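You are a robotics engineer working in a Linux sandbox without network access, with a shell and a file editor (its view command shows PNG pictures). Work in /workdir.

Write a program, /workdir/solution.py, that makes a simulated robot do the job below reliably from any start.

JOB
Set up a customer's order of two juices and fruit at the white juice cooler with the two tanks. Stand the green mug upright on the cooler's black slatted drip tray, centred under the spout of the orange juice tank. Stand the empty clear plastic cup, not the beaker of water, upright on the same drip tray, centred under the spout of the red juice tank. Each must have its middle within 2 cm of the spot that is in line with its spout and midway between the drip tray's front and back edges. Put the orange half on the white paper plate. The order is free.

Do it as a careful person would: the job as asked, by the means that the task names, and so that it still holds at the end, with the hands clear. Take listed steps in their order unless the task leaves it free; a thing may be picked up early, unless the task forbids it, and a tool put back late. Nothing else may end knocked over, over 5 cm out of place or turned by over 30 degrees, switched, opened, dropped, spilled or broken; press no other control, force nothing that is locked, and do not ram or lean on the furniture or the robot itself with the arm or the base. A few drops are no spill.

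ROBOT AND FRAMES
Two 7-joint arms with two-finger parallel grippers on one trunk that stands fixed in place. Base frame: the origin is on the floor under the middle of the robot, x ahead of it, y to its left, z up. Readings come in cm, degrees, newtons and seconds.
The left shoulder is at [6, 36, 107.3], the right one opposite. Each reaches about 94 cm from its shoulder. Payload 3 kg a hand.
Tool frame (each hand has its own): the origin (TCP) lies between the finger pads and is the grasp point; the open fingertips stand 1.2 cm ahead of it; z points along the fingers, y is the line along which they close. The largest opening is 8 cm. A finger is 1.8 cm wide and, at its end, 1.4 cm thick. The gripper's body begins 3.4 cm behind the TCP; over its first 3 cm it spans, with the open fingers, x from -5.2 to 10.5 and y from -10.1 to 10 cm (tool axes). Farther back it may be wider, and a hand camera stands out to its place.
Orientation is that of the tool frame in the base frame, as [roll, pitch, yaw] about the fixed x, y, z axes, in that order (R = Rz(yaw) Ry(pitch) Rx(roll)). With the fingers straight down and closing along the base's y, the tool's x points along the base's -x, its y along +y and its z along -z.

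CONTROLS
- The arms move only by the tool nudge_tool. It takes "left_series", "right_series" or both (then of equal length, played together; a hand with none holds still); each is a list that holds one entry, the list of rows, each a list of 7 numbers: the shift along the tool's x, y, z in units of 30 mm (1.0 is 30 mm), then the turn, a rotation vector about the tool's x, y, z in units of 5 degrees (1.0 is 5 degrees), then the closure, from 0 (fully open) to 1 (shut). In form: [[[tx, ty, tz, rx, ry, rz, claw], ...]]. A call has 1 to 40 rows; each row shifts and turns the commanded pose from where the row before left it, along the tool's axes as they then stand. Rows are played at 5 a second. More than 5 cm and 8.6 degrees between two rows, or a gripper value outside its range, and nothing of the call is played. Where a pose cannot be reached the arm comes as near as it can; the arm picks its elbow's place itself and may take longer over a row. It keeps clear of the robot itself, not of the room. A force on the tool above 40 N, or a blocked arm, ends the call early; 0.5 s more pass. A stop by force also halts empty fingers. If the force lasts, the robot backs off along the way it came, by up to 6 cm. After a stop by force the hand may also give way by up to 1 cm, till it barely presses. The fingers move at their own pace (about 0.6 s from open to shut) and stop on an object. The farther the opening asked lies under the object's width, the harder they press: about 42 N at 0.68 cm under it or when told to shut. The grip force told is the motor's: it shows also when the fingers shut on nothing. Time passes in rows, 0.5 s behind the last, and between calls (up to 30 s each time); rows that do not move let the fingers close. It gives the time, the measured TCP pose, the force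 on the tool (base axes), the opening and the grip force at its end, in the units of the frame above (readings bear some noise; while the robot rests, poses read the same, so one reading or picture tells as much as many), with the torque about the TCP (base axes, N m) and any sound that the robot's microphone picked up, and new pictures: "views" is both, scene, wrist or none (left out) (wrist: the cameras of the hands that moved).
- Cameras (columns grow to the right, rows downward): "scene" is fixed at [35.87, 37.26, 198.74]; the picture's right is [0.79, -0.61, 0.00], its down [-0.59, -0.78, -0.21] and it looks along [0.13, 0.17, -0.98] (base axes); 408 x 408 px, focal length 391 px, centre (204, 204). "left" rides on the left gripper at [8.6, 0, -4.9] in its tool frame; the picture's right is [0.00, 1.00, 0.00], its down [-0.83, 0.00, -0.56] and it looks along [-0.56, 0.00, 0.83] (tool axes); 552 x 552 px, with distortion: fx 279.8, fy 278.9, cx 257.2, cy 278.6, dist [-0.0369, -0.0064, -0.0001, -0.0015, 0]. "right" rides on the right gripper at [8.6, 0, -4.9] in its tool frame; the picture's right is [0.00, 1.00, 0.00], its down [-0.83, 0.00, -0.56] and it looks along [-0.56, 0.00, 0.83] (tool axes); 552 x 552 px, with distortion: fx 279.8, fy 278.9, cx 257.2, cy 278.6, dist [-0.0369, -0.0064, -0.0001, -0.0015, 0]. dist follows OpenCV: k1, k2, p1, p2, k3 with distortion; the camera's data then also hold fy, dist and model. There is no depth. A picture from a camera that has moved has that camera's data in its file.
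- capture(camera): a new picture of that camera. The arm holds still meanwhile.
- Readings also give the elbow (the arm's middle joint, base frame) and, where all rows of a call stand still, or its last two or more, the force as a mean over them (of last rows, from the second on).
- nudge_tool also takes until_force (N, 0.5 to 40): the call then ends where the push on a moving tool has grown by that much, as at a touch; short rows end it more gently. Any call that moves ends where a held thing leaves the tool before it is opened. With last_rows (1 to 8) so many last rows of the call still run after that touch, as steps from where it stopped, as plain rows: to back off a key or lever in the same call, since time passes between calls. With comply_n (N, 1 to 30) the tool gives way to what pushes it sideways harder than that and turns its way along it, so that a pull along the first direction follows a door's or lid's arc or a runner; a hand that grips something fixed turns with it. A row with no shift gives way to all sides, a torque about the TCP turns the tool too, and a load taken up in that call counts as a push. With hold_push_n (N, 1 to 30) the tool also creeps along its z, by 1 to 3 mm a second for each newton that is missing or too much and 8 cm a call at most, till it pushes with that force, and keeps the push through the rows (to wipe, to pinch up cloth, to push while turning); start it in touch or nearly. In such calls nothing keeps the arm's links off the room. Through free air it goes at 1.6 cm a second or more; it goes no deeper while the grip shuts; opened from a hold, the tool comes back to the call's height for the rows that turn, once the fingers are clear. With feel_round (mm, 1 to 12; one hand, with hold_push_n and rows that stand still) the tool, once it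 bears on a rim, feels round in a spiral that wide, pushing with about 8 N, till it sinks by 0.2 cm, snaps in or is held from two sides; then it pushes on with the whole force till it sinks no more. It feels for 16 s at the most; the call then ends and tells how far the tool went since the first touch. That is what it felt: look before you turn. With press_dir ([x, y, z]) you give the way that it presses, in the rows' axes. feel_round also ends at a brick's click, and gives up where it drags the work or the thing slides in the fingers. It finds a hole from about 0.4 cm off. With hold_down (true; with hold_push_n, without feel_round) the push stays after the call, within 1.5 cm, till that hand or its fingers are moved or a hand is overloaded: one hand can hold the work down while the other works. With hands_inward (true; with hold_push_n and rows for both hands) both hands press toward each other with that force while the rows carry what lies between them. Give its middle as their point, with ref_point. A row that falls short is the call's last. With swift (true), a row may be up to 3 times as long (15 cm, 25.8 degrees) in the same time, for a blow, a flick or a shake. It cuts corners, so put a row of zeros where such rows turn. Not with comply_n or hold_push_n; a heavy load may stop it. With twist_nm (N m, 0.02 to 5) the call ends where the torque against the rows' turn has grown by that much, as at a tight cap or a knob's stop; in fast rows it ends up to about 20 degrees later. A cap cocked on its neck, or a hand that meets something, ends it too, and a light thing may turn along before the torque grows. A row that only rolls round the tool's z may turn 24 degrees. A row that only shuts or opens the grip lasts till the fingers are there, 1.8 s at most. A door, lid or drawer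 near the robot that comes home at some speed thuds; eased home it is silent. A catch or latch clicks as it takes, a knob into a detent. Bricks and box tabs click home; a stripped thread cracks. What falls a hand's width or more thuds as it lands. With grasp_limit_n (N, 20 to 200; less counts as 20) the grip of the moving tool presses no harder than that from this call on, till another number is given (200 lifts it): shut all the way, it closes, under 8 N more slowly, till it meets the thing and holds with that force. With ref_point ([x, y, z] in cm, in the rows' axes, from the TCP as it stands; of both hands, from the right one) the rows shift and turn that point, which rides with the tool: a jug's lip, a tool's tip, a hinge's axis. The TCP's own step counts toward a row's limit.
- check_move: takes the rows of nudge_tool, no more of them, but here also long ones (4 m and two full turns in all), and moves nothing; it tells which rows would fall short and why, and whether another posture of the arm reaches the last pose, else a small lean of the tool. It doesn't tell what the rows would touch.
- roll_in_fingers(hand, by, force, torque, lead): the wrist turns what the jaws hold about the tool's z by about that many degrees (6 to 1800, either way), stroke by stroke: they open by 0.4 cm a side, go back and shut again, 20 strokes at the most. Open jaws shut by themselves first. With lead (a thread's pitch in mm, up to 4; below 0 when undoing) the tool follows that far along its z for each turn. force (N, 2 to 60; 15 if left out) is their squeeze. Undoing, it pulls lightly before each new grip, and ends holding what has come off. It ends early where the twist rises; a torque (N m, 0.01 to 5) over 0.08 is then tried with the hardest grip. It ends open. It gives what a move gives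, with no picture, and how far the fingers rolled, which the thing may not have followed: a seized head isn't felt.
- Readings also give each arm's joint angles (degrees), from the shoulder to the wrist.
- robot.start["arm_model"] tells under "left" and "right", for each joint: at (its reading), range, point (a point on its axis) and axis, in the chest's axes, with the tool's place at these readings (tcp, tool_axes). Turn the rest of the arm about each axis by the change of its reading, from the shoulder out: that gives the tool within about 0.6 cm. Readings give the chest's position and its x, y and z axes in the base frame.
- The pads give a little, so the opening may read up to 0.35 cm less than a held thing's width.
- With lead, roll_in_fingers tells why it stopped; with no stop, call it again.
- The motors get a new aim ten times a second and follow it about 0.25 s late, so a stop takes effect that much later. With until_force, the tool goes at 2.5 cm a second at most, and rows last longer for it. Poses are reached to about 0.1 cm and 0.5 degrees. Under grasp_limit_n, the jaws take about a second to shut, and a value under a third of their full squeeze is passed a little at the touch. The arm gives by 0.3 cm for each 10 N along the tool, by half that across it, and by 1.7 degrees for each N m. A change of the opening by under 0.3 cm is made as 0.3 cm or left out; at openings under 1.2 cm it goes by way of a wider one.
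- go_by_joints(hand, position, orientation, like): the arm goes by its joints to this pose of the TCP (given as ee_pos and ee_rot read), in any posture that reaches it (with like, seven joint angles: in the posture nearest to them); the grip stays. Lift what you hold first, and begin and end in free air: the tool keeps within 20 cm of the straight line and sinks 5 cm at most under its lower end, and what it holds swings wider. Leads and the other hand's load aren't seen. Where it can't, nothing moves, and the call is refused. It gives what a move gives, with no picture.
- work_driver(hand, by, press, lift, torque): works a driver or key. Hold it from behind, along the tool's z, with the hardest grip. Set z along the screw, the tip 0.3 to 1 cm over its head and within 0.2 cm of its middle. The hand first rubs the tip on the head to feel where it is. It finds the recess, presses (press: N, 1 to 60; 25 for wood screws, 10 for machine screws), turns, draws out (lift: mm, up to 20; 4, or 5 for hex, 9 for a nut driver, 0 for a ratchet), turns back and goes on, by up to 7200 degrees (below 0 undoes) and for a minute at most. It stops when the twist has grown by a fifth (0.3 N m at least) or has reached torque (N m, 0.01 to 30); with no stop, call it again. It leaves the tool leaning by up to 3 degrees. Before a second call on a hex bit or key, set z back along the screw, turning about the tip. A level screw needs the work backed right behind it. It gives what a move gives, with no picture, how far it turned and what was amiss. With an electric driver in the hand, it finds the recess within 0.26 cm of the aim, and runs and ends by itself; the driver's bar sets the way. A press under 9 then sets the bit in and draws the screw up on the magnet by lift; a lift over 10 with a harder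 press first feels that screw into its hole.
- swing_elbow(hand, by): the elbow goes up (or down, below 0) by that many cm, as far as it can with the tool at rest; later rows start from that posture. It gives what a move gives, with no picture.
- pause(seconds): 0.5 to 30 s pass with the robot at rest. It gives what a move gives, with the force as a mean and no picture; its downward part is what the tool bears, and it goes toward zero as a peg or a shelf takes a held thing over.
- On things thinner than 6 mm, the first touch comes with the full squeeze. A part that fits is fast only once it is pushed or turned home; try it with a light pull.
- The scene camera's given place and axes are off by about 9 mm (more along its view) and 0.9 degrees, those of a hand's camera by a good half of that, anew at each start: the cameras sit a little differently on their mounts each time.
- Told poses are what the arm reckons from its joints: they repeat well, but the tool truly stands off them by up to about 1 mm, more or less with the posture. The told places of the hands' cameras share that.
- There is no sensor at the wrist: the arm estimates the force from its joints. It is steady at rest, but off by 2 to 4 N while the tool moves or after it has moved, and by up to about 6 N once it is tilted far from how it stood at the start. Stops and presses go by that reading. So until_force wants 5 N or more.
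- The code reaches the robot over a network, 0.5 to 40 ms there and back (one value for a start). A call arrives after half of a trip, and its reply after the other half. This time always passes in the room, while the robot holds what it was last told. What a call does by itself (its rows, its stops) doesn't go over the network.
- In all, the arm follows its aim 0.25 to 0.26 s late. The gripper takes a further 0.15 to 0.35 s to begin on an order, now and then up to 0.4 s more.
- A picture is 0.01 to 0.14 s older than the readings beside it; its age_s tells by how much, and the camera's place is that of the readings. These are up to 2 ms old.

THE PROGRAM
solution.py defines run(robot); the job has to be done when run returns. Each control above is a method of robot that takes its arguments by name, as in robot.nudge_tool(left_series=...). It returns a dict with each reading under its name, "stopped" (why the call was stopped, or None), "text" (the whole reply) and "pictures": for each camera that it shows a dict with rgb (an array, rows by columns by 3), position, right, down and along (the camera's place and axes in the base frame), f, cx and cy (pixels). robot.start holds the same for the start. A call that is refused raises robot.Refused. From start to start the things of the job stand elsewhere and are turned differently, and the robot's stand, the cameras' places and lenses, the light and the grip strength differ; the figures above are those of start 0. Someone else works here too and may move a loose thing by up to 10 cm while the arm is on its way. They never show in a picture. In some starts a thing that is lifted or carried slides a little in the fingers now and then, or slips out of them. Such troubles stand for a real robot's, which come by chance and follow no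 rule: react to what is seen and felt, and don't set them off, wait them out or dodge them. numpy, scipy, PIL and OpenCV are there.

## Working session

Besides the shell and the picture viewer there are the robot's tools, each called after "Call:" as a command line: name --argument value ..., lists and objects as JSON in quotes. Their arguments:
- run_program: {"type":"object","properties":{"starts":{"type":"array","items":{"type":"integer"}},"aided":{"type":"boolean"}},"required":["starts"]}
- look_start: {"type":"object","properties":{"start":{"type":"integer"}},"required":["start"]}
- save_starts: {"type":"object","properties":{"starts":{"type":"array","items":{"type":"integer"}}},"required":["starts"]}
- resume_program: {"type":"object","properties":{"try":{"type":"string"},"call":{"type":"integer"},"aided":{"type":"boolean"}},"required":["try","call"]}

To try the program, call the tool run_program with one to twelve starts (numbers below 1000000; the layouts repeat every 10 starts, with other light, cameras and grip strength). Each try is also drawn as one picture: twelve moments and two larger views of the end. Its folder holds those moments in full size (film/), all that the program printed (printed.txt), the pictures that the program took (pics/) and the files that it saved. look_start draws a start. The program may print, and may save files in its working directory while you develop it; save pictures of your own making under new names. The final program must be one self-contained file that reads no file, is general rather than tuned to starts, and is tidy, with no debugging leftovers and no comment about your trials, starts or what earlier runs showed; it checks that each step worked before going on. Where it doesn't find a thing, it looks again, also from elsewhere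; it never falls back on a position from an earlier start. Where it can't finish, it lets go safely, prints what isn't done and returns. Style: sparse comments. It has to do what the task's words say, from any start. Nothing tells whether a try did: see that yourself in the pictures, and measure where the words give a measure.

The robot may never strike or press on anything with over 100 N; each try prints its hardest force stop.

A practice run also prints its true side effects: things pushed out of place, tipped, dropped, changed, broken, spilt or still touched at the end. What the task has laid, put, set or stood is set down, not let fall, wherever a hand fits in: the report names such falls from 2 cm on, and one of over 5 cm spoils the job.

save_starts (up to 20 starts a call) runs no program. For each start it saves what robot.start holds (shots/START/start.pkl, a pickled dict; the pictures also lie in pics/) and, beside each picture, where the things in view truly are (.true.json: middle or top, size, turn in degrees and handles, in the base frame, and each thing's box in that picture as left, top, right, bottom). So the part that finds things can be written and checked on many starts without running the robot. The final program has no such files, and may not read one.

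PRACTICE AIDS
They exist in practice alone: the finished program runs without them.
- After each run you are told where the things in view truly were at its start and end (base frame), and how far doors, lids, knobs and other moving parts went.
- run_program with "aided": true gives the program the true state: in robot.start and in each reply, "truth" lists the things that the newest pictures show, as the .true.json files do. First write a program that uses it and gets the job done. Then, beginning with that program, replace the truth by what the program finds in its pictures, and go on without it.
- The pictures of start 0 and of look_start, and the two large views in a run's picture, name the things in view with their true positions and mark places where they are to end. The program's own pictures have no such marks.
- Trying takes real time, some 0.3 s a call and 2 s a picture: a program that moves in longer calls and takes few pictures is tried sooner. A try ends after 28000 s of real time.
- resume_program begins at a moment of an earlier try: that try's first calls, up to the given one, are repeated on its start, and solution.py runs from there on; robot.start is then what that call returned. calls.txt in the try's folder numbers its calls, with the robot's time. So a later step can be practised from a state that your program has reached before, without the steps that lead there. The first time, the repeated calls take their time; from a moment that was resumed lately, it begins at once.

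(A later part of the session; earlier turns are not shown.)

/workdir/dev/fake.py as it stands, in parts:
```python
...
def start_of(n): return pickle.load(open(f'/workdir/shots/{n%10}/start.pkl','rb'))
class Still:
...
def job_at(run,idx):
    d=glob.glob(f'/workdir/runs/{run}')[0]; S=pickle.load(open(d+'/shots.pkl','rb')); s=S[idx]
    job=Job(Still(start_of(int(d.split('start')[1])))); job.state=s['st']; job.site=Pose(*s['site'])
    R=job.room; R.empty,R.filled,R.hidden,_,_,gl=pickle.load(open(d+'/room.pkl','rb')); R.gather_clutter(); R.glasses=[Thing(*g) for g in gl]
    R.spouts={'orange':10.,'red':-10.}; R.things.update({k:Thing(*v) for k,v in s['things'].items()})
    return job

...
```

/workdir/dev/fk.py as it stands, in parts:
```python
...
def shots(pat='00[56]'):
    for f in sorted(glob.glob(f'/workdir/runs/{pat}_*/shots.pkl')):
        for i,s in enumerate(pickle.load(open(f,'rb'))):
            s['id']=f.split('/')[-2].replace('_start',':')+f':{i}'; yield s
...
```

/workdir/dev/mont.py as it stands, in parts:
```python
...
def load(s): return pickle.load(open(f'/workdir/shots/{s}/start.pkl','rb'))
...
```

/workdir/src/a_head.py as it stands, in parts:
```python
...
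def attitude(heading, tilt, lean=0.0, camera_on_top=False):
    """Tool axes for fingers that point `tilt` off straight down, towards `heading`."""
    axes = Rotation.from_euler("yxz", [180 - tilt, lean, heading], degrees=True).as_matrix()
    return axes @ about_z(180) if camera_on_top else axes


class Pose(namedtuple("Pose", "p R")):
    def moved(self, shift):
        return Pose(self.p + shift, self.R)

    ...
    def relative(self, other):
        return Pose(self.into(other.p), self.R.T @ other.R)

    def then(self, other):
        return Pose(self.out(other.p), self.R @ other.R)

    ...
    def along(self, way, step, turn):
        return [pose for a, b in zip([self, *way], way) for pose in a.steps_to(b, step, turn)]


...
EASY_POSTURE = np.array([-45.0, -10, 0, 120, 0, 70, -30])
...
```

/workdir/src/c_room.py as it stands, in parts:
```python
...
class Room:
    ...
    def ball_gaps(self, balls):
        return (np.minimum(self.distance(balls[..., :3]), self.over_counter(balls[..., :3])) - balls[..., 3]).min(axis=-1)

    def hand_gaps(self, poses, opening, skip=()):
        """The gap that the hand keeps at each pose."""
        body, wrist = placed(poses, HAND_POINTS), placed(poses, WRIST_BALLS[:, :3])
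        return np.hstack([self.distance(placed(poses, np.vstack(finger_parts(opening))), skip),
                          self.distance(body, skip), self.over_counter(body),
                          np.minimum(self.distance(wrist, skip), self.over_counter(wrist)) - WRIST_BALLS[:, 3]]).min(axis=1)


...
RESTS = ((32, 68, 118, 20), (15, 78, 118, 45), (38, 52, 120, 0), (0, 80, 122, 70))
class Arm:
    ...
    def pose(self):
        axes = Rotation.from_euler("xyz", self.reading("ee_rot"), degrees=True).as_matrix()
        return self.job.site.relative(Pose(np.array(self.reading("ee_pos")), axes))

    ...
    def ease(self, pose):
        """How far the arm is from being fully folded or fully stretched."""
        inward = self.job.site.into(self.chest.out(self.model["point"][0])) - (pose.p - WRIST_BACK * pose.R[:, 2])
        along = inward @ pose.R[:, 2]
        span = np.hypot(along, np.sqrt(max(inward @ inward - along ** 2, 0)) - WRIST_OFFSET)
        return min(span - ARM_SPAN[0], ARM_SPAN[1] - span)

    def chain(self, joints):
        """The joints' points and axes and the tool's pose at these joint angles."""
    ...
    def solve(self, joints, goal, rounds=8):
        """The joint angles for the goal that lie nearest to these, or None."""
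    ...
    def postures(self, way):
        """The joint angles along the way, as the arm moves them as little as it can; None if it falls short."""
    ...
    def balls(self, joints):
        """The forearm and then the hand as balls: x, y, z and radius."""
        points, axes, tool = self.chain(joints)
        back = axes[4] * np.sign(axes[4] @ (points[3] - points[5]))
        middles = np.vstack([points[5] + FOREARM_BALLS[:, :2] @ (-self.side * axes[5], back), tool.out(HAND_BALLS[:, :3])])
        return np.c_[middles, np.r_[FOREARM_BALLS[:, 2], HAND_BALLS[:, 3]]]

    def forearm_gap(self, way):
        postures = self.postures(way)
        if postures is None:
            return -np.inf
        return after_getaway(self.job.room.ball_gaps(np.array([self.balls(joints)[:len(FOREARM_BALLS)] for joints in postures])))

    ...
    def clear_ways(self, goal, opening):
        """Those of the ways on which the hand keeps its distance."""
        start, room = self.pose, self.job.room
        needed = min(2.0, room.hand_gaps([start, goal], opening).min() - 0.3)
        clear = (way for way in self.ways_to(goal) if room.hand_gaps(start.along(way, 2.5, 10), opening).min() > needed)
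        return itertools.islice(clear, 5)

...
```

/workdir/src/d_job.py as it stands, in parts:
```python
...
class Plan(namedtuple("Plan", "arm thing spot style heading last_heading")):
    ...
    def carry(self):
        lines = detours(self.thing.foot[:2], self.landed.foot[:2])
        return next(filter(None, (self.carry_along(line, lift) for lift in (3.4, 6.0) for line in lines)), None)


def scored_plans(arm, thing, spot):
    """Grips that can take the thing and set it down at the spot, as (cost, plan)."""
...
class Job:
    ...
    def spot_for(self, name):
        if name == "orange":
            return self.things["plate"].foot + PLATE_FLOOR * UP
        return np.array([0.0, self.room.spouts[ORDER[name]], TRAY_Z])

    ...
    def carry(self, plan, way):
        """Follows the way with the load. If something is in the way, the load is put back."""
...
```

```bash
cd /workdir/dev && cat > t31.py <<'EOF'
from fake import *
data,model=pickle.load(open('/workdir/runs/011_start3/ik.pkl','rb'))
job=Job(Still(start_of(3))); arm=job.arms[1]
low,high=arm.model['range'].T
for i,(q,p,part,q2,p2,st,t) in enumerate(data):
    x=q; off=arm.chain(q)[2]; P0=Pose(*p); corr=P0.relative(off)
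    for g in P0.along([Pose(*s) for s in part],1.5,3):
        y=arm.solve(x,g.then(corr))
        if y is None: break
        x=y
    d=np.abs(x-q2).max(); m=np.minimum(q2-low,high-q2)
    if d>1.5 or m[[0,1,2,4,6]].min()<20: print(i,len(part),q.round(0),'real',(q2-q).round(0),'pred',(x-q).round(0),'off %.1f'%d,'lim',m.argmin()+1,m.min().round(),'t %.1f'%(t-data[i-1][-1]),st or '')
EOF
python3 t31.py
```

```text
7 1 [ 14.  -7.  25. 138. -38.  45.  95.] real [ 0.  2.  2. -1. -5.  3.  9.] pred [ 0.  2.  2. -1. -5.  3.  9.] off 0.4 lim 7 15.0 t 0.8 
8 1 [ 15.  -5.  27. 136. -43.  48. 104.] real [ 1.  2.  2. -2. -5.  4.  9.] pred [ 1.  2.  2. -2. -5.  4.  9.] off 0.3 lim 7 6.0 t 0.7 
9 2 [ 15.  -3.  29. 135. -48.  53. 113.] real [ 0.  0.  0.  0.  0. -0. -0.] pred [0. 0. 0. 0. 0. 0. 0.] off 0.2 lim 7 6.0 t 0.9 
27 4 [  2. -22.  39. 168.  -2.   8.  46.] real [  2.  -8. -20.   1.   6.  14.  -5.] pred [  1.  -8. -18.   1.   7.  14.  -6.] off 1.9 lim 4 5.0 t 1.3 
65 4 [ 22. -13.  20. 149.   4.  38.  17.] real [-21.   7.  13.   6. -41. -33.  32.] pred [-21.   7.  13.   6. -39. -33.  31.] off 1.7 lim 4 20.0 t 1.3 
66 2 [  1.  -6.  33. 154. -37.   5.  49.] real [-28.  10.  24. -12. -72.   3.  64.] pred [-17.   9.  12. -12. -74.   2.  66.] off 11.8 lim 7 6.0 t 1.3 
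67 2 [ -28.    4.   57.  143. -109.    8.  113.] real [ 0. -0. -0.  0.  0. -0. -0.] pred [0. 0. 0. 0. 0. 0. 0.] off 0.4 lim 7 6.0 t 0.9 
68 1 [ -28.    4.   57.  143. -108.    8.  113.] real [-1. -9. -1.  4. 13. -5. -6.] pred [ -1. -10.  -1.   4.  14.  -5.  -7.] off 0.8 lim 7 12.0 t 0.9 
69 1 [-29.  -5.  56. 147. -95.   3. 106.] real [ 10.  -8. -11.   7.  25.  -2. -19.] pred [  8.  -9.  -9.   8.  30.  -3. -23.] off 4.6 lim 4 20.0 t 0.8 
79 4 [ 20. -25.   7. 159. -26.  15.  44.] real [ 20.  15. -17.  -5.   8. -15. -26.] pred [ 17.  15. -14.  -5.   6. -15. -24.] off 2.6 lim 4 20.0 t 1.3 
83 1 [ 143.  -13. -104.  146.   10.   -5.  -29.] real [ 7. -4. -7. -3. -3.  0. -4.] pred [ 7. -4. -7. -3. -3.  0. -4.] off 0.3 lim 1 14.0 t 0.8 
84 2 [ 150.  -17. -111.  143.    7.   -5.  -33.] real [-0. -0.  0. -0. -0.  0. -0.] pred [0. 0. 0. 0. 0. 0. 0.] off 0.1 lim 1 14.0 t 0.9 
85 2 [ 150.  -17. -111.  143.    6.   -5.  -33.] real [ 2. 10.  1.  3.  8. -1. 10.] pred [ 2.  9.  2.  3.  8. -1. 10.] off 0.4 lim 1 12.0 t 1.0 
86 4 [ 152.   -8. -110.  146.   14.   -6.  -22.] real [-1. 25.  9.  1. 32. 11.  8.] pred [ 3. 22.  4.  3. 17.  9. 19.] off 14.1 lim 1 13.0 t 1.3 
87 1 [ 151.   17. -101.  147.   46.    5.  -15.] real [ 1.  8. -0.  0.  2.  6.  7.] pred [ 1.  7. -0.  0.  2.  5.  7.] off 0.7 lim 1 12.0 t 0.8 
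88 2 [ 152.   25. -101.  147.   48.   11.   -8.] real [ 2. 13. -1.  0.  1. 10. 14.] pred [ 2. 13. -2.  0.  1. 11. 14.] off 0.6 lim 1 10.0 t 0.9 
89 1 [ 154.   37. -102.  148.   49.   21.    6.] real [ 1.  5. -1. -1. -1.  7.  7.] pred [ 1.  5. -1. -0. -1.  6.  7.] off 0.4 lim 1 9.0 t 0.8 
90 2 [ 155.   42. -103.  147.   48.   27.   13.] real [ 2.  9. -2. -1. -2. 11. 14.] pred [ 2.  9. -2. -1. -2. 11. 14.] off 0.2 lim 1 7.0 t 1.0 
91 2 [ 157.   52. -105.  146.   46.   38.   27.] real [ 0.  6. -2. -2. -3. 11. 12.] pred [ 1.  6. -2. -2. -3. 11. 12.] off 0.2 lim 1 7.0 t 0.9 
92 2 [ 157.   58. -107.  144.   43.   49.   39.] real [ 0.  4. -2. -2. -2. 10. 11.] pred [ 0.  4. -2. -2. -2. 10. 11.] off 0.4 lim 1 7.0 t 0.9 
93 1 [ 157.   62. -109.  142.   41.   59.   50.] real [-0.  2. -1. -2. -2.  6.  6.] pred [-0.  2. -1. -1. -1.  5.  5.] off 0.4 lim 1 7.0 t 0.7 
94 4 [ 157.   64. -110.  140.   39.   64.   55.] real [-2.  3. -4. -6. -3. 18. 18.] pred [-2.  3. -3. -6. -3. 18. 19.] off 0.5 lim 1 9.0 t 1.4 
95 2 [ 155.   67. -113.  134.   37.   82.   74.] real [ 0.  0.  0. -0.  0.  0.  0.] pred [0. 0. 0. 0. 0. 0. 0.] off 0.1 lim 1 9.0 t 0.9 
96 4 [ 155.   67. -113.  134.   37.   82.   74.] real [ 0.  4.  4. 14.  1. -8. -0.] pred [ 0.  5.  4. 14.  1. -8. -1.] off 0.6 lim 1 8.0 t 1.4 
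97 1 [ 156.   71. -109.  148.   38.   74.   73.] real [-0.  1.  2.  3.  0. -2.  0.] pred [-0.  1.  2.  3.  0. -2.  0.] off 0.2 lim 1 9.0 t 0.7 
98 2 [ 155.   72. -107.  151.   38.   72.   73.] real [-2.  1.  4.  5.  2. -5. -0.] pred [-2.  1.  4.  5.  2. -5. -0.] off 0.4 lim 1 11.0 t 0.9 
99 1 [ 153.   72. -103.  156.   40.   68.   73.] real [-1.  0.  3.  3.  2. -3.  0.] pred [-1.  0.  3.  3.  2. -3.  0.] off 0.3 lim 1 12.0 t 0.7 
100 1 [ 152.   72. -100.  159.   42.   64.   73.] real [-2. -0.  3.  2.  2. -3.  0.] pred [-2. -0.  3.  2.  1. -3.  0.] off 0.2 lim 4 13.0 t 0.8 
108 2 [ 144.   39. -114.  164.   48.   21.   -1.] real [  2.  -6.  -7.  -3.  -1.   1. -14.] pred [  2.  -6.  -7.  -3.  -2.   0. -14.] off 0.5 lim 4 13.0 t 1.0 
109 1 [ 146.   33. -121.  161.   47.   21.  -15.] real [ 2. -3. -4. -2. -2.  0. -6.] pred [ 1. -3. -4. -2. -1.  1. -7.] off 1.3 lim 4 14.0 t 0.7 
110 2 [ 148.   30. -125.  160.   45.   21.  -21.] real [ -3.  -2.  -1.  -5.   5.   7. -17.] pred [  2.  -4.  -7.  -4.  -1.   4. -13.] off 6.1 lim 4 19.0 t 0.9 
111 2 [ 144.   28. -126.  155.   50.   28.  -38.] real [ 0. -0.  0. -0. -0.  0.  0.] pred [0. 0. 0. 0. 0. 0. 0.] off 0.1 lim 4 19.0 t 1.0 
112 1 [ 144.   28. -126.  155.   50.   28.  -38.] real [ 2.  6. -1.  2.  6.  3. -5.] pred [ 5.  5. -4.  2.  4.  1. -3.] off 3.0 lim 1 17.0 t 0.7 
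113 1 [ 147.   35. -128.  157.   56.   31.  -43.] real [ 1.  6. -1.  1.  4.  3. -4.] pred [ 4.  5. -3.  2.  2.  2. -2.] off 2.8 lim 1 16.0 t 1.5 
114 1 [ 148.   41. -129.  158.   61.   35.  -46.] real [ 1.  7. -1.  2.  4.  4. -2.] pred [ 4.  4. -3.  2.  2.  2. -1.] off 2.8 lim 4 15.0 t 0.7 
115 2 [ 149.   47. -130.  159.   65.   39.  -49.] real [ 0. -0.  0.  0.  0. -0. -0.] pred [0. 0. 0. 0. 0. 0. 0.] off 0.2 lim 4 15.0 t 1.0 
116 4 [ 149.   47. -130.  159.   65.   39.  -49.] real [-6.  9.  4.  5. -2.  8. 19.] pred [-4.  7.  2.  5. -4.  6. 20.] off 2.4 lim 4 10.0 t 1.4 
128 4 [ 137.   65. -132.  172.   53.   62.  -10.] real [  2.   4.  -1.  -1.   5.   3. -21.] pred [  7.   0.  -5.  -1.  -0.  -2. -17.] off 5.2 lim 4 3.0 t 1.4 
129 2 [ 138.   69. -132.  171.   57.   66.  -30.] real [  0.   2.  -0.  -1.   2.   2. -11.] pred [ 3. -0. -2. -0. -0. -1. -9.] off 2.9 lim 4 4.0 t 1.1 
130 1 [ 139.   71. -133.  170.   59.   68.  -41.] real [-1.  2.  1. -0.  3.  2. -6.] pred [ 1. -0. -1. -0.  0. -1. -5.] off 2.8 lim 4 4.0 t 0.7 
133 2 [ 139.   72. -134.  168.   61.   70.  -56.] real [ -1.   0.  -1.  -2.   2.   3. -12.] pred [  2.  -2.  -2.  -1.   0.  -0. -10.] off 3.2 lim 4 7.0 t 1.1 
135 2 [ 138.   72. -135.  167.   64.   73.  -68.] real [ 8.  6.  6.  2.  8. -2.  9.] pred [ 8.  6.  6.  2.  8. -2.  9.] off 0.4 lim 4 5.0 t 1.0 
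136 2 [ 147.   78. -128.  169.   72.   71.  -58.] real [ 7.  4.  8. -0.  7. -3. 10.] pred [ 7.  4.  8. -0.  8. -3. 10.] off 0.3 lim 4 6.0 t 0.9 
137 1 [ 154.   82. -121.  168.   79.   68.  -49.] real [ 3.  1.  4. -1.  4. -2.  5.] pred [ 3.  1.  4. -1.  4. -2.  5.] off 0.2 lim 4 6.0 t 0.8 
138 2 [ 156.   84. -116.  168.   83.   66.  -44.] real [ 4.  2.  8. -3.  6. -4.  9.] pred [ 4.  2.  8. -3.  6. -4.  9.] off 0.3 lim 1 4.0 t 0.9 
139 1 [ 160.   86. -109.  164.   88.   63.  -35.] real [ 1.  1.  4. -2.  3. -2.  4.] pred [ 1.  1.  4. -2.  3. -2.  4.] off 0.3 lim 1 2.0 t 0.9 
140 2 [ 162.   86. -105.  163.   91.   60.  -31.] real [ 1. -2.  6. -6.  1. -7.  8.] pred [ 0.  2.  6. -6.  3. -4.  9.] off 4.3 lim 1 2.0 t 1.0 
141 2 [ 162.   84. -100.  157.   92.   53.  -23.] real [0. 0. 0. 0. 0. 0. 0.] pred [0. 0. 0. 0. 0. 0. 0.] off 0.0 lim 1 2.0 t 0.9 
142 4 [ 162.   84. -100.  157.   92.   53.  -23.] real [  0.  -6. -16.   8. -20.  16. -14.] pred [ -0.  -6. -16.   8. -20.  16. -14.] off 0.5 lim 1 2.0 t 2.2 
143 1 [ 162.   78. -116.  164.   72.   69.  -36.] real [-4.  2. -2.  0. -3.  8. -5.] pred [-2. -1. -4.  1. -6.  4. -4.] off 3.9 lim 1 5.0 t 0.8 
144 2 [ 159.   80. -118.  165.   69.   76.  -42.] real [ -7.  -0.  -4.   0.  -9.   8. -10.] pred [ -4.  -3.  -6.   0. -11.   6.  -8.] off 3.1 lim 4 9.0 t 1.0 
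145 1 [ 152.   80. -123.  165.   59.   85.  -51.] real [-3. -2. -2. -0. -5.  2. -4.] pred [-3. -2. -2. -0. -5.  2. -4.] off 0.3 lim 4 10.0 t 0.7 
146 2 [ 149.   78. -124.  164.   54.   87.  -55.] real [ 0.  0.  0. -0. -0.  0.  0.] pred [0. 0. 0. 0. 0. 0. 0.] off 0.2 lim 4 10.0 t 0.9 
147 2 [ 149.   78. -124.  164.   54.   87.  -55.] real [-0.  3.  1.  0.  6. -4.  7.] pred [-0.  4.  1.  0.  6. -4.  7.] off 0.5 lim 4 9.0 t 1.0 
148 2 [ 149.   81. -124.  165.   59.   83.  -48.] real [ 0.  4.  2.  0.  6. -4.  8.] pred [ 0.  4.  2.  0.  6. -4.  8.] off 0.5 lim 4 9.0 t 0.9 
149 1 [ 149.   85. -121.  165.   65.   79.  -40.] real [ 0.  2.  1.  0.  3. -2.  4.] pred [-0.  2.  1.  0.  3. -2.  4.] off 0.2 lim 4 9.0 t 0.7 
150 2 [ 149.   87. -120.  165.   68.   77.  -36.] real [ 1.  0.  3.  0.  4. -8.  9.] pred [-1.  4.  3. -0.  6. -5.  8.] off 3.4 lim 4 9.0 t 1.0 
151 2 [ 150.   87. -117.  165.   72.   68.  -27.] real [ 0. -0.  4. -1.  3. -9. 10.] pred [-1.  3.  4. -1.  5. -5.  9.] off 3.5 lim 4 10.0 t 0.9 
152 1 [ 150.   87. -114.  164.   75.   60.  -17.] real [-0. -0.  2. -1.  1. -4.  4.] pred [-1.  2.  2. -1.  2. -3.  4.] off 1.8 lim 4 10.0 t 0.8 
153 2 [ 150.   87. -112.  164.   76.   56.  -13.] real [ 0.  0.  0.  0.  0.  0. -0.] pred [0. 0. 0. 0. 0. 0. 0.] off 0.1 lim 4 10.0 t 0.9 
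154 2 [ 150.   87. -112.  164.   76.   56.  -13.] real [ -0.  -5.   1.   0.   5.  -1. -13.] pred [ -0.  -5.   1.   0.   6.  -1. -13.] off 0.6 lim 4 10.0 t 1.0 
155 2 [ 150.   82. -110.  164.   81.   54.  -26.] real [ -1.  -5.   0.  -0.   5.   0. -15.] pred [ -1.  -5.   0.  -0.   5.   1. -14.] off 0.2 lim 4 10.0 t 0.9 
163 4 [ 142.   65. -102.  161.   93.   56.  -66.] real [ 6.  6.  3.  4. -2. -6. 26.] pred [ 6.  6.  3.  4. -2. -7. 26.] off 0.4 lim 4 8.0 t 1.4 
164 1 [148.  72. -98. 166.  91.  50. -40.] real [ 1.  1.  1.  1. -1. -1.  6.] pred [ 1.  1.  1.  1. -1. -1.  7.] off 0.6 lim 4 8.0 t 0.7 
165 1 [149.  73. -97. 166.  91.  48. -33.] real [ 1.  2.  1.  0. -3. -1.  9.] pred [ 1.  2.  1.  0. -3. -1.  8.] off 0.6 lim 4 7.0 t 0.9 
166 1 [150.  74. -96. 167.  88.  48. -25.] real [ 1.  1.  1.  0. -2. -0.  7.] pred [ 1.  1.  1.  1. -2. -0.  7.] off 0.2 lim 4 7.0 t 0.9 
167 2 [150.  76. -95. 167.  86.  47. -18.] real [ 1.  3.  1.  1. -6.  1. 15.] pred [ 1.  3.  1.  1. -5.  1. 15.] off 0.3 lim 4 6.0 t 1.0 
168 1 [151.  78. -94. 168.  80.  48.  -3.] real [ 1.  1.  1.  0. -2.  1.  7.] pred [ 0.  2.  1.  0. -3.  1.  7.] off 0.5 lim 4 6.0 t 0.7 
169 1 [152.  80. -93. 168.  78.  49.   4.] real [-0.  2.  0. -0. -4.  2.  8.] pred [-0.  2.  0. -0. -3.  2.  8.] off 0.3 lim 4 6.0 t 0.7 
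170 1 [152.  82. -93. 168.  74.  51.  12.] real [-0.  2.  0. -0. -3.  2.  6.] pred [ 0.  2.  0.  0. -3.  2.  6.] off 0.8 lim 4 6.0 t 0.7 
171 1 [152.  84. -93. 168.  72.  53.  18.] real [-0.  2.  0. -0. -2.  2.  7.] pred [-0.  2.  0. -0. -2.  2.  7.] off 0.6 lim 4 6.0 t 0.8 
172 1 [152.  85. -92. 168.  70.  55.  25.] real [-0. -2. -1.  0. -5. -0.  7.] pred [-1.  1. -0. -0. -3.  2.  6.] off 3.4 lim 4 6.0 t 0.7 
173 1 [151.  83. -93. 168.  65.  54.  32.] real [-1.  1. -0. -0. -2.  2.  5.] pred [-1.  1.  0. -1. -2.  2.  5.] off 0.4 lim 4 7.0 t 0.7 
174 2 [150.  85. -93. 167.  63.  57.  37.] real [-2. -1. -1. -1. -7.  3. 12.] pred [-2.  3. -0. -1. -4.  5. 11.] off 3.4 lim 4 8.0 t 0.9 
175 2 [149.  84. -94. 166.  56.  60.  49.] real [-2.  0. -1. -1. -5.  4. 10.] pred [-3.  2. -0. -2. -3.  5.  9.] off 2.1 lim 4 10.0 t 1.0 
176 2 [146.  84. -95. 164.  52.  64.  59.] real [ 0.  0.  0.  0.  0.  0. -0.] pred [0. 0. 0. 0. 0. 0. 0.] off 0.2 lim 4 10.0 t 0.9 
177 1 [146.  84. -95. 164.  52.  64.  59.] real [ 0. -1. -2. -0.  0. -2. -4.] pred [ 0. -1. -2. -0.  1. -2. -5.] off 0.2 lim 4 10.0 t 0.8 
178 1 [146.  83. -97. 164.  52.  62.  54.] real [-0. -2. -2. -0.  1. -2. -5.] pred [ 0. -1. -2. -0.  1. -2. -5.] off 0.3 lim 4 10.0 t 0.7 
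179 4 [146.  82. -98. 164.  53.  59.  49.] real [ -0.  -8.  -7.  -3.   3.  -7. -20.] pred [ -1.  -8.  -7.  -3.   3.  -7. -20.] off 0.5 lim 4 14.0 t 1.3 
180 2 [ 146.   74. -105.  160.   56.   52.   29.] real [0. 0. 0. 0. 0. 0. 0.] pred [0. 0. 0. 0. 0. 0. 0.] off 0.1 lim 4 14.0 t 1.0 
181 1 [ 146.   74. -105.  160.   56.   52.   29.] real [ 1. -1. -1. -2. -1.  5.  3.] pred [ 1. -1. -1. -2. -0.  5.  3.] off 0.3 lim 4 16.0 t 0.8 
182 4 [ 146.   72. -106.  158.   56.   57.   32.] real [ 2. -9. -1. -5.  5. 13. 10.] pred [ 2. -8. -1. -5.  5. 13. 10.] off 0.4 lim 1 16.0 t 1.6 
183 1 [ 148.   64. -107.  154.   60.   70.   42.] real [ 0. -2.  1. -1.  2.  2.  3.] pred [-0. -2.  1. -1.  2.  2.  3.] off 0.3 lim 1 16.0 t 0.7 
184 2 [ 148.   62. -106.  152.   62.   72.   45.] real [ 0.  0. -0.  0.  0.  0. -0.] pred [0. 0. 0. 0. 0. 0. 0.] off 0.1 lim 1 16.0 t 1.0 
185 1 [ 148.   62. -106.  152.   62.   72.   45.] real [ 1. -1. -2.  1. -1. -0. -6.] pred [ 1. -1. -2.  1. -1. -0. -6.] off 0.3 lim 1 15.0 t 0.8 
186 4 [ 149.   61. -108.  153.   61.   72.   39.] real [  3.  -2.  -7.   4.  -6.  -1. -24.] pred [  3.  -2.  -7.   4.  -6.  -1. -24.] off 0.2 lim 1 12.0 t 1.3 
187 4 [ 152.   59. -115.  157.   55.   70.   15.] real [ -1.   3.  -6.   2.  -4.   3. -27.] pred [  2.  -2.  -8.   3.  -7.  -1. -24.] off 4.6 lim 1 14.0 t 1.4 
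188 1 [ 150.   62. -121.  159.   52.   73.  -13.] real [-1.  1. -1.  0. -1.  1. -7.] pred [ 0. -1. -2.  1. -2. -0. -6.] off 1.5 lim 4 14.0 t 0.7 
189 1 [ 150.   62. -122.  160.   51.   74.  -19.] real [-1.  1. -1.  0. -0.  1. -8.] pred [ 0. -1. -2.  1. -2. -0. -6.] off 1.5 lim 4 14.0 t 0.7 
190 2 [ 149.   63. -123.  160.   51.   75.  -27.] real [ -1.   2.  -2.   1.  -2.   1. -14.] pred [  1.  -1.  -4.   1.  -4.  -1. -12.] off 3.0 lim 4 13.0 t 0.9 
191 4 [ 147.   65. -126.  161.   49.   76.  -41.] real [ -4.  -0.  -5.   0.  -4.   1. -28.] pred [  1.  -3.  -8.   1.  -8.  -2. -24.] off 4.4 lim 4 13.0 t 1.4 
192 2 [ 143.   64. -131.  161.   44.   78.  -69.] real [ -2.   1.  -2.   0.  -2.   1. -14.] pred [  0.  -1.  -4.   1.  -4.  -1. -12.] off 2.9 lim 4 13.0 t 0.9 
194 1 [ 141.   66. -133.  161.   43.   79.  -82.] real [3. 3. 2. 1. 5. 0. 6.] pred [3. 2. 2. 1. 5. 0. 6.] off 0.4 lim 4 12.0 t 0.8 
195 4 [ 144.   69. -131.  162.   48.   79.  -77.] real [10. 10. 12.  0. 21. -0. 22.] pred [11.  7. 12.  0. 20. -3. 24.] off 3.0 lim 1 10.0 t 1.3 
196 2 [ 154.   79. -118.  162.   69.   79.  -54.] real [ 4.  3.  7. -2.  9. -4. 13.] pred [ 4.  3.  7. -2.  9. -4. 13.] off 0.3 lim 1 6.0 t 1.0 
197 1 [ 158.   82. -111.  160.   78.   75.  -41.] real [ 1.  1.  3. -2.  4. -2.  6.] pred [ 1.  1.  3. -2.  4. -2.  6.] off 0.3 lim 1 5.0 t 0.7 
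198 1 [ 159.   83. -108.  158.   81.   73.  -35.] real [ 1.  2.  3. -2.  4. -2.  6.] pred [ 1.  1.  3. -2.  4. -2.  6.] off 0.4 lim 1 4.0 t 0.7 
199 2 [ 160.   84. -104.  156.   85.   71.  -29.] real [ 0.  0. -0.  0.  0.  0. -0.] pred [0. 0. 0. 0. 0. 0. 0.] off 0.2 lim 1 4.0 t 1.0 
200 1 [ 160.   84. -104.  156.   85.   71.  -29.] real [ 0.  1. -2.  0. -3.  1.  5.] pred [ 0.  1. -2.  0. -3.  1.  6.] off 0.4 lim 1 4.0 t 0.7 
201 1 [ 160.   85. -106.  156.   82.   72.  -24.] real [ 0.  1. -2.  0. -3.  1.  6.] pred [ 0.  1. -2. -0. -3.  1.  6.] off 0.2 lim 1 4.0 t 0.7 
202 4 [ 160.   86. -108.  156.   79.   73.  -18.] real [ -2.   1.  -8.  -3. -15.   4.  21.] pred [ -3.   4.  -8.  -3. -13.   7.  20.] off 3.1 lim 1 5.0 t 1.4 
203 1 [ 159.   87. -116.  153.   64.   77.    3.] real [-1.  1. -2. -1. -3.  2.  4.] pred [-1.  1. -2. -1. -3.  2.  4.] off 0.2 lim 1 6.0 t 0.7 
204 1 [ 158.   88. -118.  152.   61.   79.    7.] real [-1.  1. -2. -1. -2.  2.  4.] pred [-1.  1. -2. -1. -3.  2.  4.] off 0.3 lim 1 7.0 t 0.7 
205 2 [ 157.   89. -120.  152.   59.   81.   11.] real [0. 0. 0. 0. 0. 0. 0.] pred [0. 0. 0. 0. 0. 0. 0.] off 0.1 lim 1 7.0 t 1.0 
206 1 [ 157.   89. -120.  152.   59.   81.   11.] real [-2. -0.  1.  2.  1. -3. -2.] pred [-2.  0.  2.  2.  1. -3. -2.] off 0.4 lim 1 9.0 t 0.8 
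207 2 [ 155.   89. -118.  154.   60.   78.   10.] real [ -3.  -3.   4.   4.   2. -10.  -2.] pred [-4.  0.  4.  4.  4. -7. -3.] off 3.5 lim 1 12.0 t 0.9 
208 1 [ 152.   86. -114.  158.   62.   68.    8.] real [-3. -1.  2.  1.  2. -3. -2.] pred [-3. -1.  2.  1.  3. -4. -2.] off 0.3 lim 2 14.0 t 0.7 
209 4 [ 150.   85. -112.  159.   64.   64.    6.] real [-16.  -6.  12.   0.  15. -16. -10.] pred [-16.  -5.  12.   0.  15. -15. -10.] off 0.6 lim 4 15.0 t 1.4 
248 4 [ 133.   69. -134.  165.   64.   72.  -72.] real [ 11.  13.  16.   4.  18. -10.  29.] pred [ 11.  13.  16.   4.  18. -11.  29.] off 0.2 lim 4 5.0 t 1.4 
249 2 [ 145.   83. -118.  169.   82.   62.  -43.] real [ 5.  3.  9. -1.  4. -8. 17.] pred [ 4.  5. 10. -1.  5. -6. 17.] off 2.1 lim 4 6.0 t 0.9 
250 2 [ 149.   85. -109.  168.   86.   54.  -26.] real [0. 0. 0. 0. 0. 0. 0.] pred [0. 0. 0. 0. 0. 0. 0.] off 0.1 lim 4 6.0 t 0.9 
251 1 [ 149.   85. -109.  168.   86.   54.  -26.] real [ 1. -1. -0. -1.  0.  1. -4.] pred [ 1. -1. -0. -1.  0.  1. -3.] off 0.4 lim 4 8.0 t 0.8 
252 1 [ 151.   84. -109.  166.   87.   55.  -29.] real [ 1. -1. -1. -1. -0.  2. -3.] pred [ 1. -1. -1. -1. -0.  2. -3.] off 0.2 lim 4 9.0 t 0.7 
253 1 [ 152.   83. -110.  165.   86.   57.  -33.] real [ 0. -1.  0. -2. -0.  1. -3.] pred [ 1. -1. -0. -1. -0.  1. -3.] off 0.2 lim 4 10.0 t 0.7 
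254 4 [ 152.   81. -110.  164.   86.   58.  -36.] real [  0.  -7.   0.  -8.  -1.   6. -14.] pred [ -0.  -7.   0.  -8.  -1.   6. -14.] off 0.4 lim 1 12.0 t 1.4 
255 2 [ 152.   74. -110.  156.   85.   64.  -50.] real [-2. -3.  1. -5. -1.  4. -6.] pred [-2. -4.  1. -5. -1.  3. -7.] off 0.7 lim 1 14.0 t 0.9 
256 1 [ 150.   71. -108.  151.   84.   68.  -56.] real [-1. -2.  1. -2. -0.  1. -4.] pred [-1. -2.  1. -3. -1.  2. -3.] off 0.3 lim 1 15.0 t 0.9 
257 2 [ 149.   69. -108.  148.   84.   69.  -60.] real [0. 0. 0. 0. 0. 0. 0.] pred [0. 0. 0. 0. 0. 0. 0.] off 0.1 lim 1 15.0 t 0.9 
258 1 [ 149.   69. -108.  148.   84.   69.  -60.] real [-0.  1.  2.  0.  0. -1.  6.] pred [-0.  1.  2.  0.  1. -1.  6.] off 0.4 lim 1 15.0 t 0.8 
259 1 [ 149.   70. -106.  148.   84.   67.  -54.] real [-0.  1.  2.  0.  1. -2.  6.] pred [-0.  1.  2.  0.  1. -2.  6.] off 0.3 lim 1 15.0 t 0.7 
260 1 [ 149.   72. -104.  148.   85.   66.  -48.] real [-0.  1.  2. -0.  0. -1.  6.] pred [-0.  1.  2. -0.  0. -1.  6.] off 0.2 lim 1 15.0 t 0.7 
261 1 [ 149.   72. -102.  148.   86.   64.  -42.] real [-1.  1.  2. -1.  0. -1.  6.] pred [-1.  1.  2. -0.  0. -1.  6.] off 0.3 lim 1 16.0 t 0.8 
262 4 [ 148.   73. -100.  147.   86.   63.  -37.] real [-3.  4.  6. -3. -2. -2. 25.] pred [-3.  5.  6. -2. -1. -2. 25.] off 0.3 lim 1 19.0 t 1.3 
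263 3 [145.  78. -94. 145.  84.  61. -12.] real [-3.  0.  4. -3. -5. -2. 20.] pred [-3.  3.  4. -3. -3.  0. 19.] off 3.0 lim 2 21.0 t 1.1 
280 1 [ 123.   76. -134.  159.   63.   74.  -55.] real [ 3.  6.  2.  1.  1.  1. 10.] pred [ 3.  6.  2.  1.  1.  1. 10.] off 0.5 lim 4 14.0 t 0.7 
281 2 [ 126.   82. -132.  160.   64.   76.  -45.] real [ 8.  7.  4.  0. -2. -0. 20.] pred [ 6. 10.  4.  0.  0.  3. 19.] off 3.3 lim 2 10.0 t 0.9 
282 2 [ 134.   88. -128.  160.   62.   76.  -24.] real [ 9. -1.  4. -2. -7. -2. 23.] pred [ 4.  7.  4. -3. -1.  5. 19.] off 8.0 lim 2 11.0 t 1.0 
283 2 [ 143.   88. -124.  158.   55.   73.   -1.] real [ 4.  0.  4. -4. -5.  3. 20.] pred [ 1.  5.  4. -5. -1.  6. 17.] off 4.5 lim 2 11.0 t 0.9 
284 1 [ 148.   88. -121.  154.   50.   76.   19.] real [ 0. -0.  2. -3. -2.  2.  9.] pred [-1.  2.  2. -3. -1.  4.  8.] off 1.9 lim 2 11.0 t 0.7 
285 2 [ 148.   88. -119.  150.   48.   78.   28.] real [ 4. -8.  3. -7. -8.  1. 22.] pred [-2.  2.  3. -8. -1.  8. 16.] off 10.2 lim 1 12.0 t 1.0 
286 4 [ 152.   80. -116.  144.   40.   79.   50.] real [ -3. -14.   8. -18. -10.  10.  38.] pred [ -8.   1.   6. -20.   0.  18.  29.] off 14.9 lim 1 15.0 t 1.6 
287 1 [ 149.   66. -107.  126.   30.   88.   88.] real [-2. -2.  2. -5. -0.  4.  8.] pred [-3.  0.  2. -5.  1.  4.  6.] off 1.9 lim 1 17.0 t 0.7 
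288 2 [ 147.   64. -105.  120.   30.   92.   96.] real [ 0.  0. -0.  0.  0.  0. -0.] pred [0. 0. 0. 0. 0. 0. 0.] off 0.1 lim 1 17.0 t 1.0 
289 4 [ 147.   64. -105.  120.   30.   92.   96.] real [  8.  -1.  -2.  16.   0. -19. -22.] pred [  8.  -2.  -3.  16.   0. -19. -22.] off 0.3 lim 1 9.0 t 1.3 
290 4 [ 155.   62. -108.  136.   31.   73.   74.] real [  6.  -5.  -4.  14.   3. -19. -24.] pred [  6.  -5.  -4.  14.   2. -19. -23.] off 0.6 lim 1 3.0 t 1.4 
291 1 [ 161.   57. -111.  150.   34.   54.   50.] real [ 1. -2. -1.  3.  1. -4. -6.] pred [ 1. -2. -1.  3.  1. -5. -6.] off 0.5 lim 1 2.0 t 0.7 
292 2 [ 162.   55. -112.  153.   34.   49.   44.] real [ -0.  -1.  -0.   5.   9.  -7. -19.] pred [  1.  -4.  -2.   5.   4.  -9. -16.] off 4.5 lim 1 2.0 t 0.9 
293 2 [ 162.   54. -113.  158.   43.   42.   25.] real [ -2.  -2.   0.   3.  10.  -5. -20.] pred [  1.  -7.  -4.   4.   2.  -9. -15.] off 7.4 lim 1 4.0 t 1.0 
294 1 [ 160.   52. -113.  161.   53.   37.    5.] real [ -2.  -2.  -0.   1.   5.  -2. -12.] pred [ 0. -4. -2.  1.  1. -4. -9.] off 3.7 lim 1 6.0 t 0.7 
295 2 [ 158.   51. -113.  162.   58.   36.   -7.] real [ -5.  -3.  -0.   1.  10.  -0. -23.] pred [ -0.  -9.  -5.   2.   3.  -6. -19.] off 6.4 lim 1 11.0 t 0.9 
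296 2 [ 153.   48. -113.  162.   67.   35.  -30.] real [ -5.  -6.  -1.  -0.   5.  -0. -21.] pred [ -2.  -9.  -4.  -0.   3.  -3. -20.] off 3.2 lim 4 12.0 t 1.1 
297 2 [ 148.   42. -114.  162.   72.   35.  -51.] real [0. 0. 0. 0. 0. 0. 0.] pred [0. 0. 0. 0. 0. 0. 0.] off 0.1 lim 4 12.0 t 0.9 
298 1 [ 148.   42. -114.  162.   72.   35.  -51.] real [-0.  3.  0.  0. -1.  0.  6.] pred [-0.  3.  0.  0. -1.  0.  6.] off 0.3 lim 4 12.0 t 0.7 
299 1 [ 148.   45. -114.  162.   72.   36.  -44.] real [-1.  3.  1. -0. -2.  1.  7.] pred [-1.  3.  1.  0. -1.  0.  7.] off 0.4 lim 4 12.0 t 0.8 
300 2 [ 147.   48. -113.  162.   70.   36.  -37.] real [-1.  5.  1. -0. -2.  2. 13.] pred [-1.  5.  1. -0. -3.  2. 13.] off 0.2 lim 4 12.0 t 0.9 
301 1 [ 146.   53. -112.  162.   68.   38.  -25.] real [-1.  3.  0. -0. -1.  1.  7.] pred [-1.  3.  0. -0. -2.  1.  7.] off 0.3 lim 4 12.0 t 0.7 
302 1 [ 145.   56. -112.  162.   66.   39.  -18.] real [-1.  3.  0. -1. -2.  2.  7.] pred [-1.  3.  0. -1. -2.  2.  6.] off 0.5 lim 4 13.0 t 0.8 
325 2 [140.  74. -87. 146.  58.  54.  52.] real [ 5. -0. -6.  8. -1.  3. -1.] pred [ 5. -0. -6.  8. -2.  3. -0.] off 0.5 lim 1 20.0 t 1.0 
326 1 [144.  73. -94. 153.  57.  57.  51.] real [ 2.  1. -3.  3. -2.  2.  0.] pred [ 2.  1. -3.  3. -1.  2.  0.] off 0.4 lim 4 18.0 t 0.7 
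327 1 [146.  74. -97. 156.  56.  59.  52.] real [ 2.  0. -4.  4. -1.  1. -1.] pred [ 2.  1. -4.  4. -1.  1. -1.] off 0.1 lim 4 14.0 t 0.8 
328 1 [ 148.   74. -100.  160.   54.   60.   51.] real [ 1.  1. -4.  3. -2.  2. -0.] pred [ 2.  1. -4.  3. -2.  2. -0.] off 0.3 lim 4 11.0 t 0.7 
329 1 [ 149.   76. -104.  163.   52.   62.   51.] real [ 1.  2. -4.  3. -2.  2. -1.] pred [ 1.  1. -4.  3. -2.  2. -1.] off 0.2 lim 4 8.0 t 0.7 
330 1 [ 151.   77. -108.  166.   50.   64.   50.] real [ 0.  2. -4.  2. -2.  2. -1.] pred [ 0.  2. -4.  2. -3.  2. -1.] off 0.2 lim 4 6.0 t 0.8 
331 1 [ 151.   79. -112.  168.   48.   66.   49.] real [-1.  2. -5.  2. -3.  2. -2.] pred [-1.  2. -5.  2. -3.  2. -1.] off 0.5 lim 4 4.0 t 0.7 
332 2 [ 150.   81. -117.  170.   45.   69.   47.] real [-4.  4. -9.  3. -6.  4. -3.] pred [-4.  3. -9.  3. -6.  4. -3.] off 0.4 lim 4 1.0 t 0.9 
333 2 [ 146.   85. -126.  173.   39.   73.   44.] real [ 0. -0.  0. -0.  0.  0.  0.] pred [0. 0. 0. 0. 0. 0. 0.] off 0.2 lim 4 1.0 t 0.9 
```

```bash
cd /workdir/dev && cat > t32.py <<'EOF'
from fake import *
job=job_at('010_start57',8)
S=pickle.load(open('/workdir/runs/010_start57/shots.pkl','rb'))
def slide(arm,q,amount):
    goal=arm.chain(q)[2]; last=None
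    for _ in range(int(abs(amount)/5)):
        pts,ax,tool=arm.chain(q); J=np.vstack([np.cross(ax,tool.p-pts).T/100,ax.T]); n=np.linalg.svd(J)[2][-1]
        n=n*np.sign(n@last) if last is not None else n*np.sign(n[4])*np.sign(amount)
        last=n; low,high=arm.model['range'].T
        q2=arm.solve(np.clip(q+5*n,low,high),goal)
        if q2 is None: break
        q=q2
    return q
name='cup'
allp=sorted([(c,i,p) for arm in job.arms for i,(c,p) in enumerate(scored_plans(arm,job.things[name],job.spot_for(name)))],key=lambda e:e[:2])
print(len(allp),sum(p.arm.hand=='left' for _,_,p in allp))
seen=set(); n=0
for c,_,p in allp:
    key=(p.arm.hand,p.style,p.last_heading)
    if key in seen: continue
    seen.add(key); carry=p.carry()
    if not carry: continue
    way=next(iter(p.arm.clear_ways(p.hover,p.opening)),None)
    if not way: continue
    P=p.arm.postures(way+[*p.descent,*carry,p.place])
    if P is None: print('  short',round(c,1),p.arm.hand,p.style[:3:2],p.heading,p.last_heading); continue
    g=lambda q: job.room.ball_gaps(p.arm.balls(q)[:7])
    print(round(c,1),p.arm.hand,p.style[:3:2],p.heading,p.last_heading,'ease %.1f'%p.arm.ease(p.place),P[-1].round(0),'gap %.1f'%min(map(g,P)),'slid',np.array([g(slide(p.arm,P[-1],a)) for a in(-80,-50,-25,25,50,80)]).round(1))
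    n+=1
    if n>32: break
EOF
OMP_NUM_THREADS=1 python3 t32.py
```

```text
240 8
-6.7 right (30, -1) -60.0 -15.0 ease 6.0 [-29.  -7.  20. 157.  96.   3. -86.] gap -2.5 slid [-2.9 -2.7 -2.6 -2.4 -2.3 -1.9]
-6.7 right (30, 1) -30.0 15.0 ease 4.4 [  48.  -15.  -48.  159.   92.   -7. -112.] gap -1.6 slid [-1.1 -1.2 -1.3 -3.  -4.2 -4.4]
-6.4 right (30, -1) -60.0 0.0 ease 7.7 [-22.  -8.   8. 157.  81.  12. -89.] gap -1.8 slid [-0.8 -1.5 -1.7 -2.  -2.1 -2.1]
-6.3 right (30, 1) -30.0 0.0 ease 4.9 [ 34. -10. -34. 168.  44. -14. -48.] gap 3.3 slid [11.1  8.9  6.9  2.8  1.  -0.9]
-6.2 right (38, 1) -30.0 30.0 ease 3.8 [ 51. -34. -69. 171.  36.  -9. -90.] gap 7.1 slid [14.4 12.   9.7  4.7  2.2 -0.2]
-6.2 right (38, -1) -60.0 -30.0 ease 3.6 [-10.  -4.  -5. 173.  11. -28.   5.] gap 8.6 slid [13.1 12.2 11.7 10.9 10.3  9.2]
-6.1 right (38, -1) -60.0 -15.0 ease 4.6 [ 51. -12. -76. 172.  -1. -25. -10.] gap 9.0 slid [15.3 14.9 13.6  8.7  6.1  3.6]
-6.0 right (38, 1) -30.0 15.0 ease 3.2 [ 60. -26. -73. 173.  23. -23. -60.] gap 7.8 slid [15.2 13.7 11.4  6.6  4.1  3.6]
-5.8 right (30, 1) -30.0 30.0 ease 4.8 [  20.  -15.  -28.  164.   71.    7. -108.] gap 1.5 slid [8.3 5.2 2.8 0.9 0.6 0.4]
-5.8 right (30, -1) -60.0 -30.0 ease 4.8 [-39.  -4.  33. 151. 122.  -6. -97.] gap -4.4 slid [-2.1 -3.1 -3.9 -4.5 -3.7 -2.1]
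-5.8 right (38, -1) -60.0 0.0 ease 6.2 [ 54. -27. -80. 169.  14. -16. -45.] gap 7.7 slid [14.6 12.4 10.1  5.2  2.8  0.3]
-5.7 right (22, 1) -30.0 15.0 ease 6.2 [-25. -12.  23. 165.  54.   7. -70.] gap 2.3 slid [ 8.1  5.5  3.7  1.1  0.1 -0.8]
-5.6 right (38, 1) -30.0 0.0 ease 3.6 [ 30.  -5. -43. 173.  -1. -28. -14.] gap 7.8 slid [14.2 13.8 13.4 11.9 10.1  7.2]
-5.6 right (22, -1) -60.0 -15.0 ease 8.0 [-45. -11.  33. 161.  58.  11. -51.] gap -0.2 slid [ 3.6  1.8  0.7 -1.  -1.8 -2.6]
-5.3 right (38, -1) -60.0 -45.0 ease 3.2 [-62.  -2.  63. 169.  50. -28.  -4.] gap 5.9 slid [13.5 10.6  7.6  5.5  5.4  5.3]
-5.3 right (30, -1) -60.0 -45.0 ease 4.4 [-59. -11.  58. 167.  56. -10.  -9.] gap 3.3 slid [12.1  9.2  6.4  0.5 -1.6 -1.7]
-5.2 right (30, 1) -30.0 -15.0 ease 6.0 [-54.  -9.  57. 167.  40. -11. -22.] gap 4.7 slid [10.8 10.1  7.8  2.1 -0.9 -2.2]
-5.0 right (38, 1) -30.0 -15.0 ease 4.6 [-15.  -1.  17. 170.  33. -28. -19.] gap 6.0 slid [9.6 8.4 8.1 7.8 7.7 7.5]
-4.9 right (30, 1) 30.0 45.0 ease 6.2 [  -2.  -15.  -13.  163.   63.   22. -118.] gap 1.9 slid [6.8 4.1 2.6 1.3 0.9 0.5]
  short -4.5 right (46, -1) -60.0 -15.0
-4.5 right (30, -1) -45.0 15.0 ease 10.0 [-19.  -7.  -0. 156.  69.  21. -95.] gap -1.9 slid [-0.3 -1.3 -1.7 -2.1 -2.3 -2.6]
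-4.4 right (38, -1) -45.0 15.0 ease 8.5 [ 52. -32. -80. 164.  21.  -3. -67.] gap 5.4 slid [12.6 10.2  7.9  3.   0.7 -1. ]
  short -4.4 right (46, 1) 30.0 30.0
  short -4.3 right (46, -1) -60.0 0.0
  short -4.3 right (46, -1) -60.0 -30.0
  short -4.2 right (46, 1) 30.0 15.0
-4.1 right (46, -1) -60.0 -45.0 ease 2.5 [-98. -23.  95. 174.  14. -32.  38.] gap 9.3 slid [12.4 12.6 13.  12.5 12.5 12.5]
  short -3.9 right (46, 1) 30.0 0.0
  short -3.5 right (46, 1) 30.0 -15.0
  short -3.4 right (46, -1) -45.0 15.0
-1.7 right (46, -1) -60.0 -60.0 ease 3.2 [-93. -28. 107. 167.  62. -21.  20.] gap 5.8 slid [13.7 11.9 10.5  4.9  4.1  4.1]
-1.4 left (46, 1) 30.0 -15.0 ease 0.1 [-94. -89. 106.  32.  42.  47.  57.] gap 9.5 slid [ 7.8  8.7  9.4 10.1 10.2  9.7]
```

```bash
cd /workdir/dev && cat > t33.py <<'EOF'
from fake import *
job=job_at('010_start57',12); arm=job.arms[1]
print(arm.joints, arm.pose.p, arm.ease(arm.pose), job.room.ball_gaps(arm.balls(arm.joints)))
rests=[job.site.relative(Pose(np.array([x,arm.side*y,z]),attitude(arm.side*h,0))) for x,y,z,h in RESTS]
for r in rests:
    print('rest',r.p, job.room.hand_gaps([r],8))
    for way in arm.clear_ways(r,3.6):
        P=arm.postures(way); print('   ',len(way),None if P is None else (P[-1].round(0),round(arm.forearm_gap(way),1)))
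    easy=arm.solve(EASY_POSTURE,r,40); P=np.linspace(arm.joints,easy,30)
    print('  unwind',easy.round(0),job.room.ball_gaps(np.array([arm.balls(q) for q in P])).round(0))
for sh in ((-9, 0, 3), (-7, 0, 7), (-7, 6, 3), (-7, -6, 3), (0, 0, 8), (-9, 0, -3),(0,-9,0),(0,9,0),(-3,-9,0),(-3,9,0)):
    w=[arm.pose.moved(sh)]; P=arm.postures(w); print(sh,None if P is None else (P[-1].round(0),round(arm.forearm_gap(w),1)))
EOF
OMP_NUM_THREADS=1 python3 t33.py; grep -n "check right" ../runs/010_start57/log.txt | head -5; grep -h "  check " ../runs/010_start47/log.txt | cut -c1-220
```

```text
[-147.3   62.5  158.4  171.4  152.8  -32.7 -178.4] [-17.82   2.61 101.61] -11.018708681267109 13.608553089237535
rest [-13.82 -30.97 118.  ] [9.5]
    2 None
    4 None
    4 None
    6 None
    4 None
  unwind [-48. -27.  -3. 130.  -1.  77. -30.] [14. 12. 10.  8.  6.  5.  3.  2.  0. -1. -2. -3. -3. -4. -4. -5. -5. -5. -5. -5. -5. -4. -4. -3. -2. -1.  1.  3.  5.  8.]
rest [-30.7  -41.18 118.  ] [27.27]
    2 None
    4 None
    4 None
    6 None
    4 None
  unwind [-60. -25. -15. 127.  -6.  77. -27.] [14. 12. 10.  8.  7.  5.  3.  2.  1.  0. -1. -1. -1. -2. -2. -1. -1.  0.  2.  3.  5.  6.  7.  9. 11. 12. 15. 17. 19. 22.]
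rest [ -8.01 -14.9  120.  ] [2.99]
    2 None
    4 None
    4 None
    6 None
    4 None
  unwind [-37. -37.   7. 134.   5.  83. -31.] [14. 12. 10.  8.  6.  5.  3.  2.  0. -1. -2. -3. -3. -4. -5. -5. -6. -6. -6. -7. -7. -6. -7. -7. -7. -6. -5. -3. -0.  2.]
rest [-45.68 -43.35 122.  ] [41.24]
    2 None
    2 None
    4 None
    4 None
    4 None
  unwind [-68. -23. -24. 119.  -9.  83. -19.] [14. 12. 10.  8.  6.  5.  3.  2.  1.  0. -0. -0.  0.  1.  2.  4.  6.  7.  8. 10. 13. 16. 18. 20. 21. 24. 26. 29. 32. 35.]
(-9, 0, 3) None
(-7, 0, 7) None
(-7, 6, 3) None
(-7, -6, 3) None
(0, 0, 8) None
(-9, 0, -3) None
(0, -9, 0) None
(0, 9, 0) None
(-3, -9, 0) None
(-3, 9, 0) None
[180/522]       check left_ 2 rows: left hand would fall short: row 2 (row 2: the arm would meet the other arm; short by 12.4 cm and 4.0 degrees; no clear posture reaches the last pose f
[180/523]       check left_ 4 rows: left hand would fall short: row 3, 4 (row 3: the arm would meet the other arm; short by 12.4 cm and 4.0 degrees; no clear posture reaches the last pos
[180/523]       check left_ 4 rows: left hand would fall short: row 3, 4 (row 3: the arm would meet the other arm; short by 12.4 cm and 4.0 degrees; no clear posture reaches the last pos
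[180/524]       check left_ 6 rows: left hand would fall short: row 4, 5, 6 (row 4: the arm would meet the other arm; short by 12.4 cm and 4.0 degrees; no clear posture reaches the last 
[180/525]       check left_ 4 rows: left hand would fall short: row 3, 4 (row 3: the arm would meet the other arm; short by 15.0 cm and 5.0 degrees; no clear posture reaches the last pos
[180/525]       check left_ 2 rows: left hand would fall short: row 2 (row 2: the arm would meet the other arm; short by 17.9 cm and 4.0 degrees; no clear posture reaches the last pose f
[180/526]       check left_ 4 rows: left hand would fall short: row 3, 4 (row 3: the arm would meet the other arm; short by 17.9 cm and 4.0 degrees; no clear posture reaches the last pos
[180/527]       check left_ 4 rows: left hand would fall short: row 3, 4 (row 3: the arm would meet the other arm; short by 17.9 cm and 4.0 degrees; no clear posture reaches the last pos
[180/527]       check left_ 6 rows: left hand would fall short: row 4, 5, 6 (row 4: the arm would meet the other arm; short by 17.9 cm and 4.0 degrees; no clear posture reaches the last 
[180/528]       check left_ 4 rows: left hand would fall short: row 3, 4 (row 3: the arm would meet the other arm; short by 21.8 cm and 6.0 degrees; no clear posture reaches the last pos
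```

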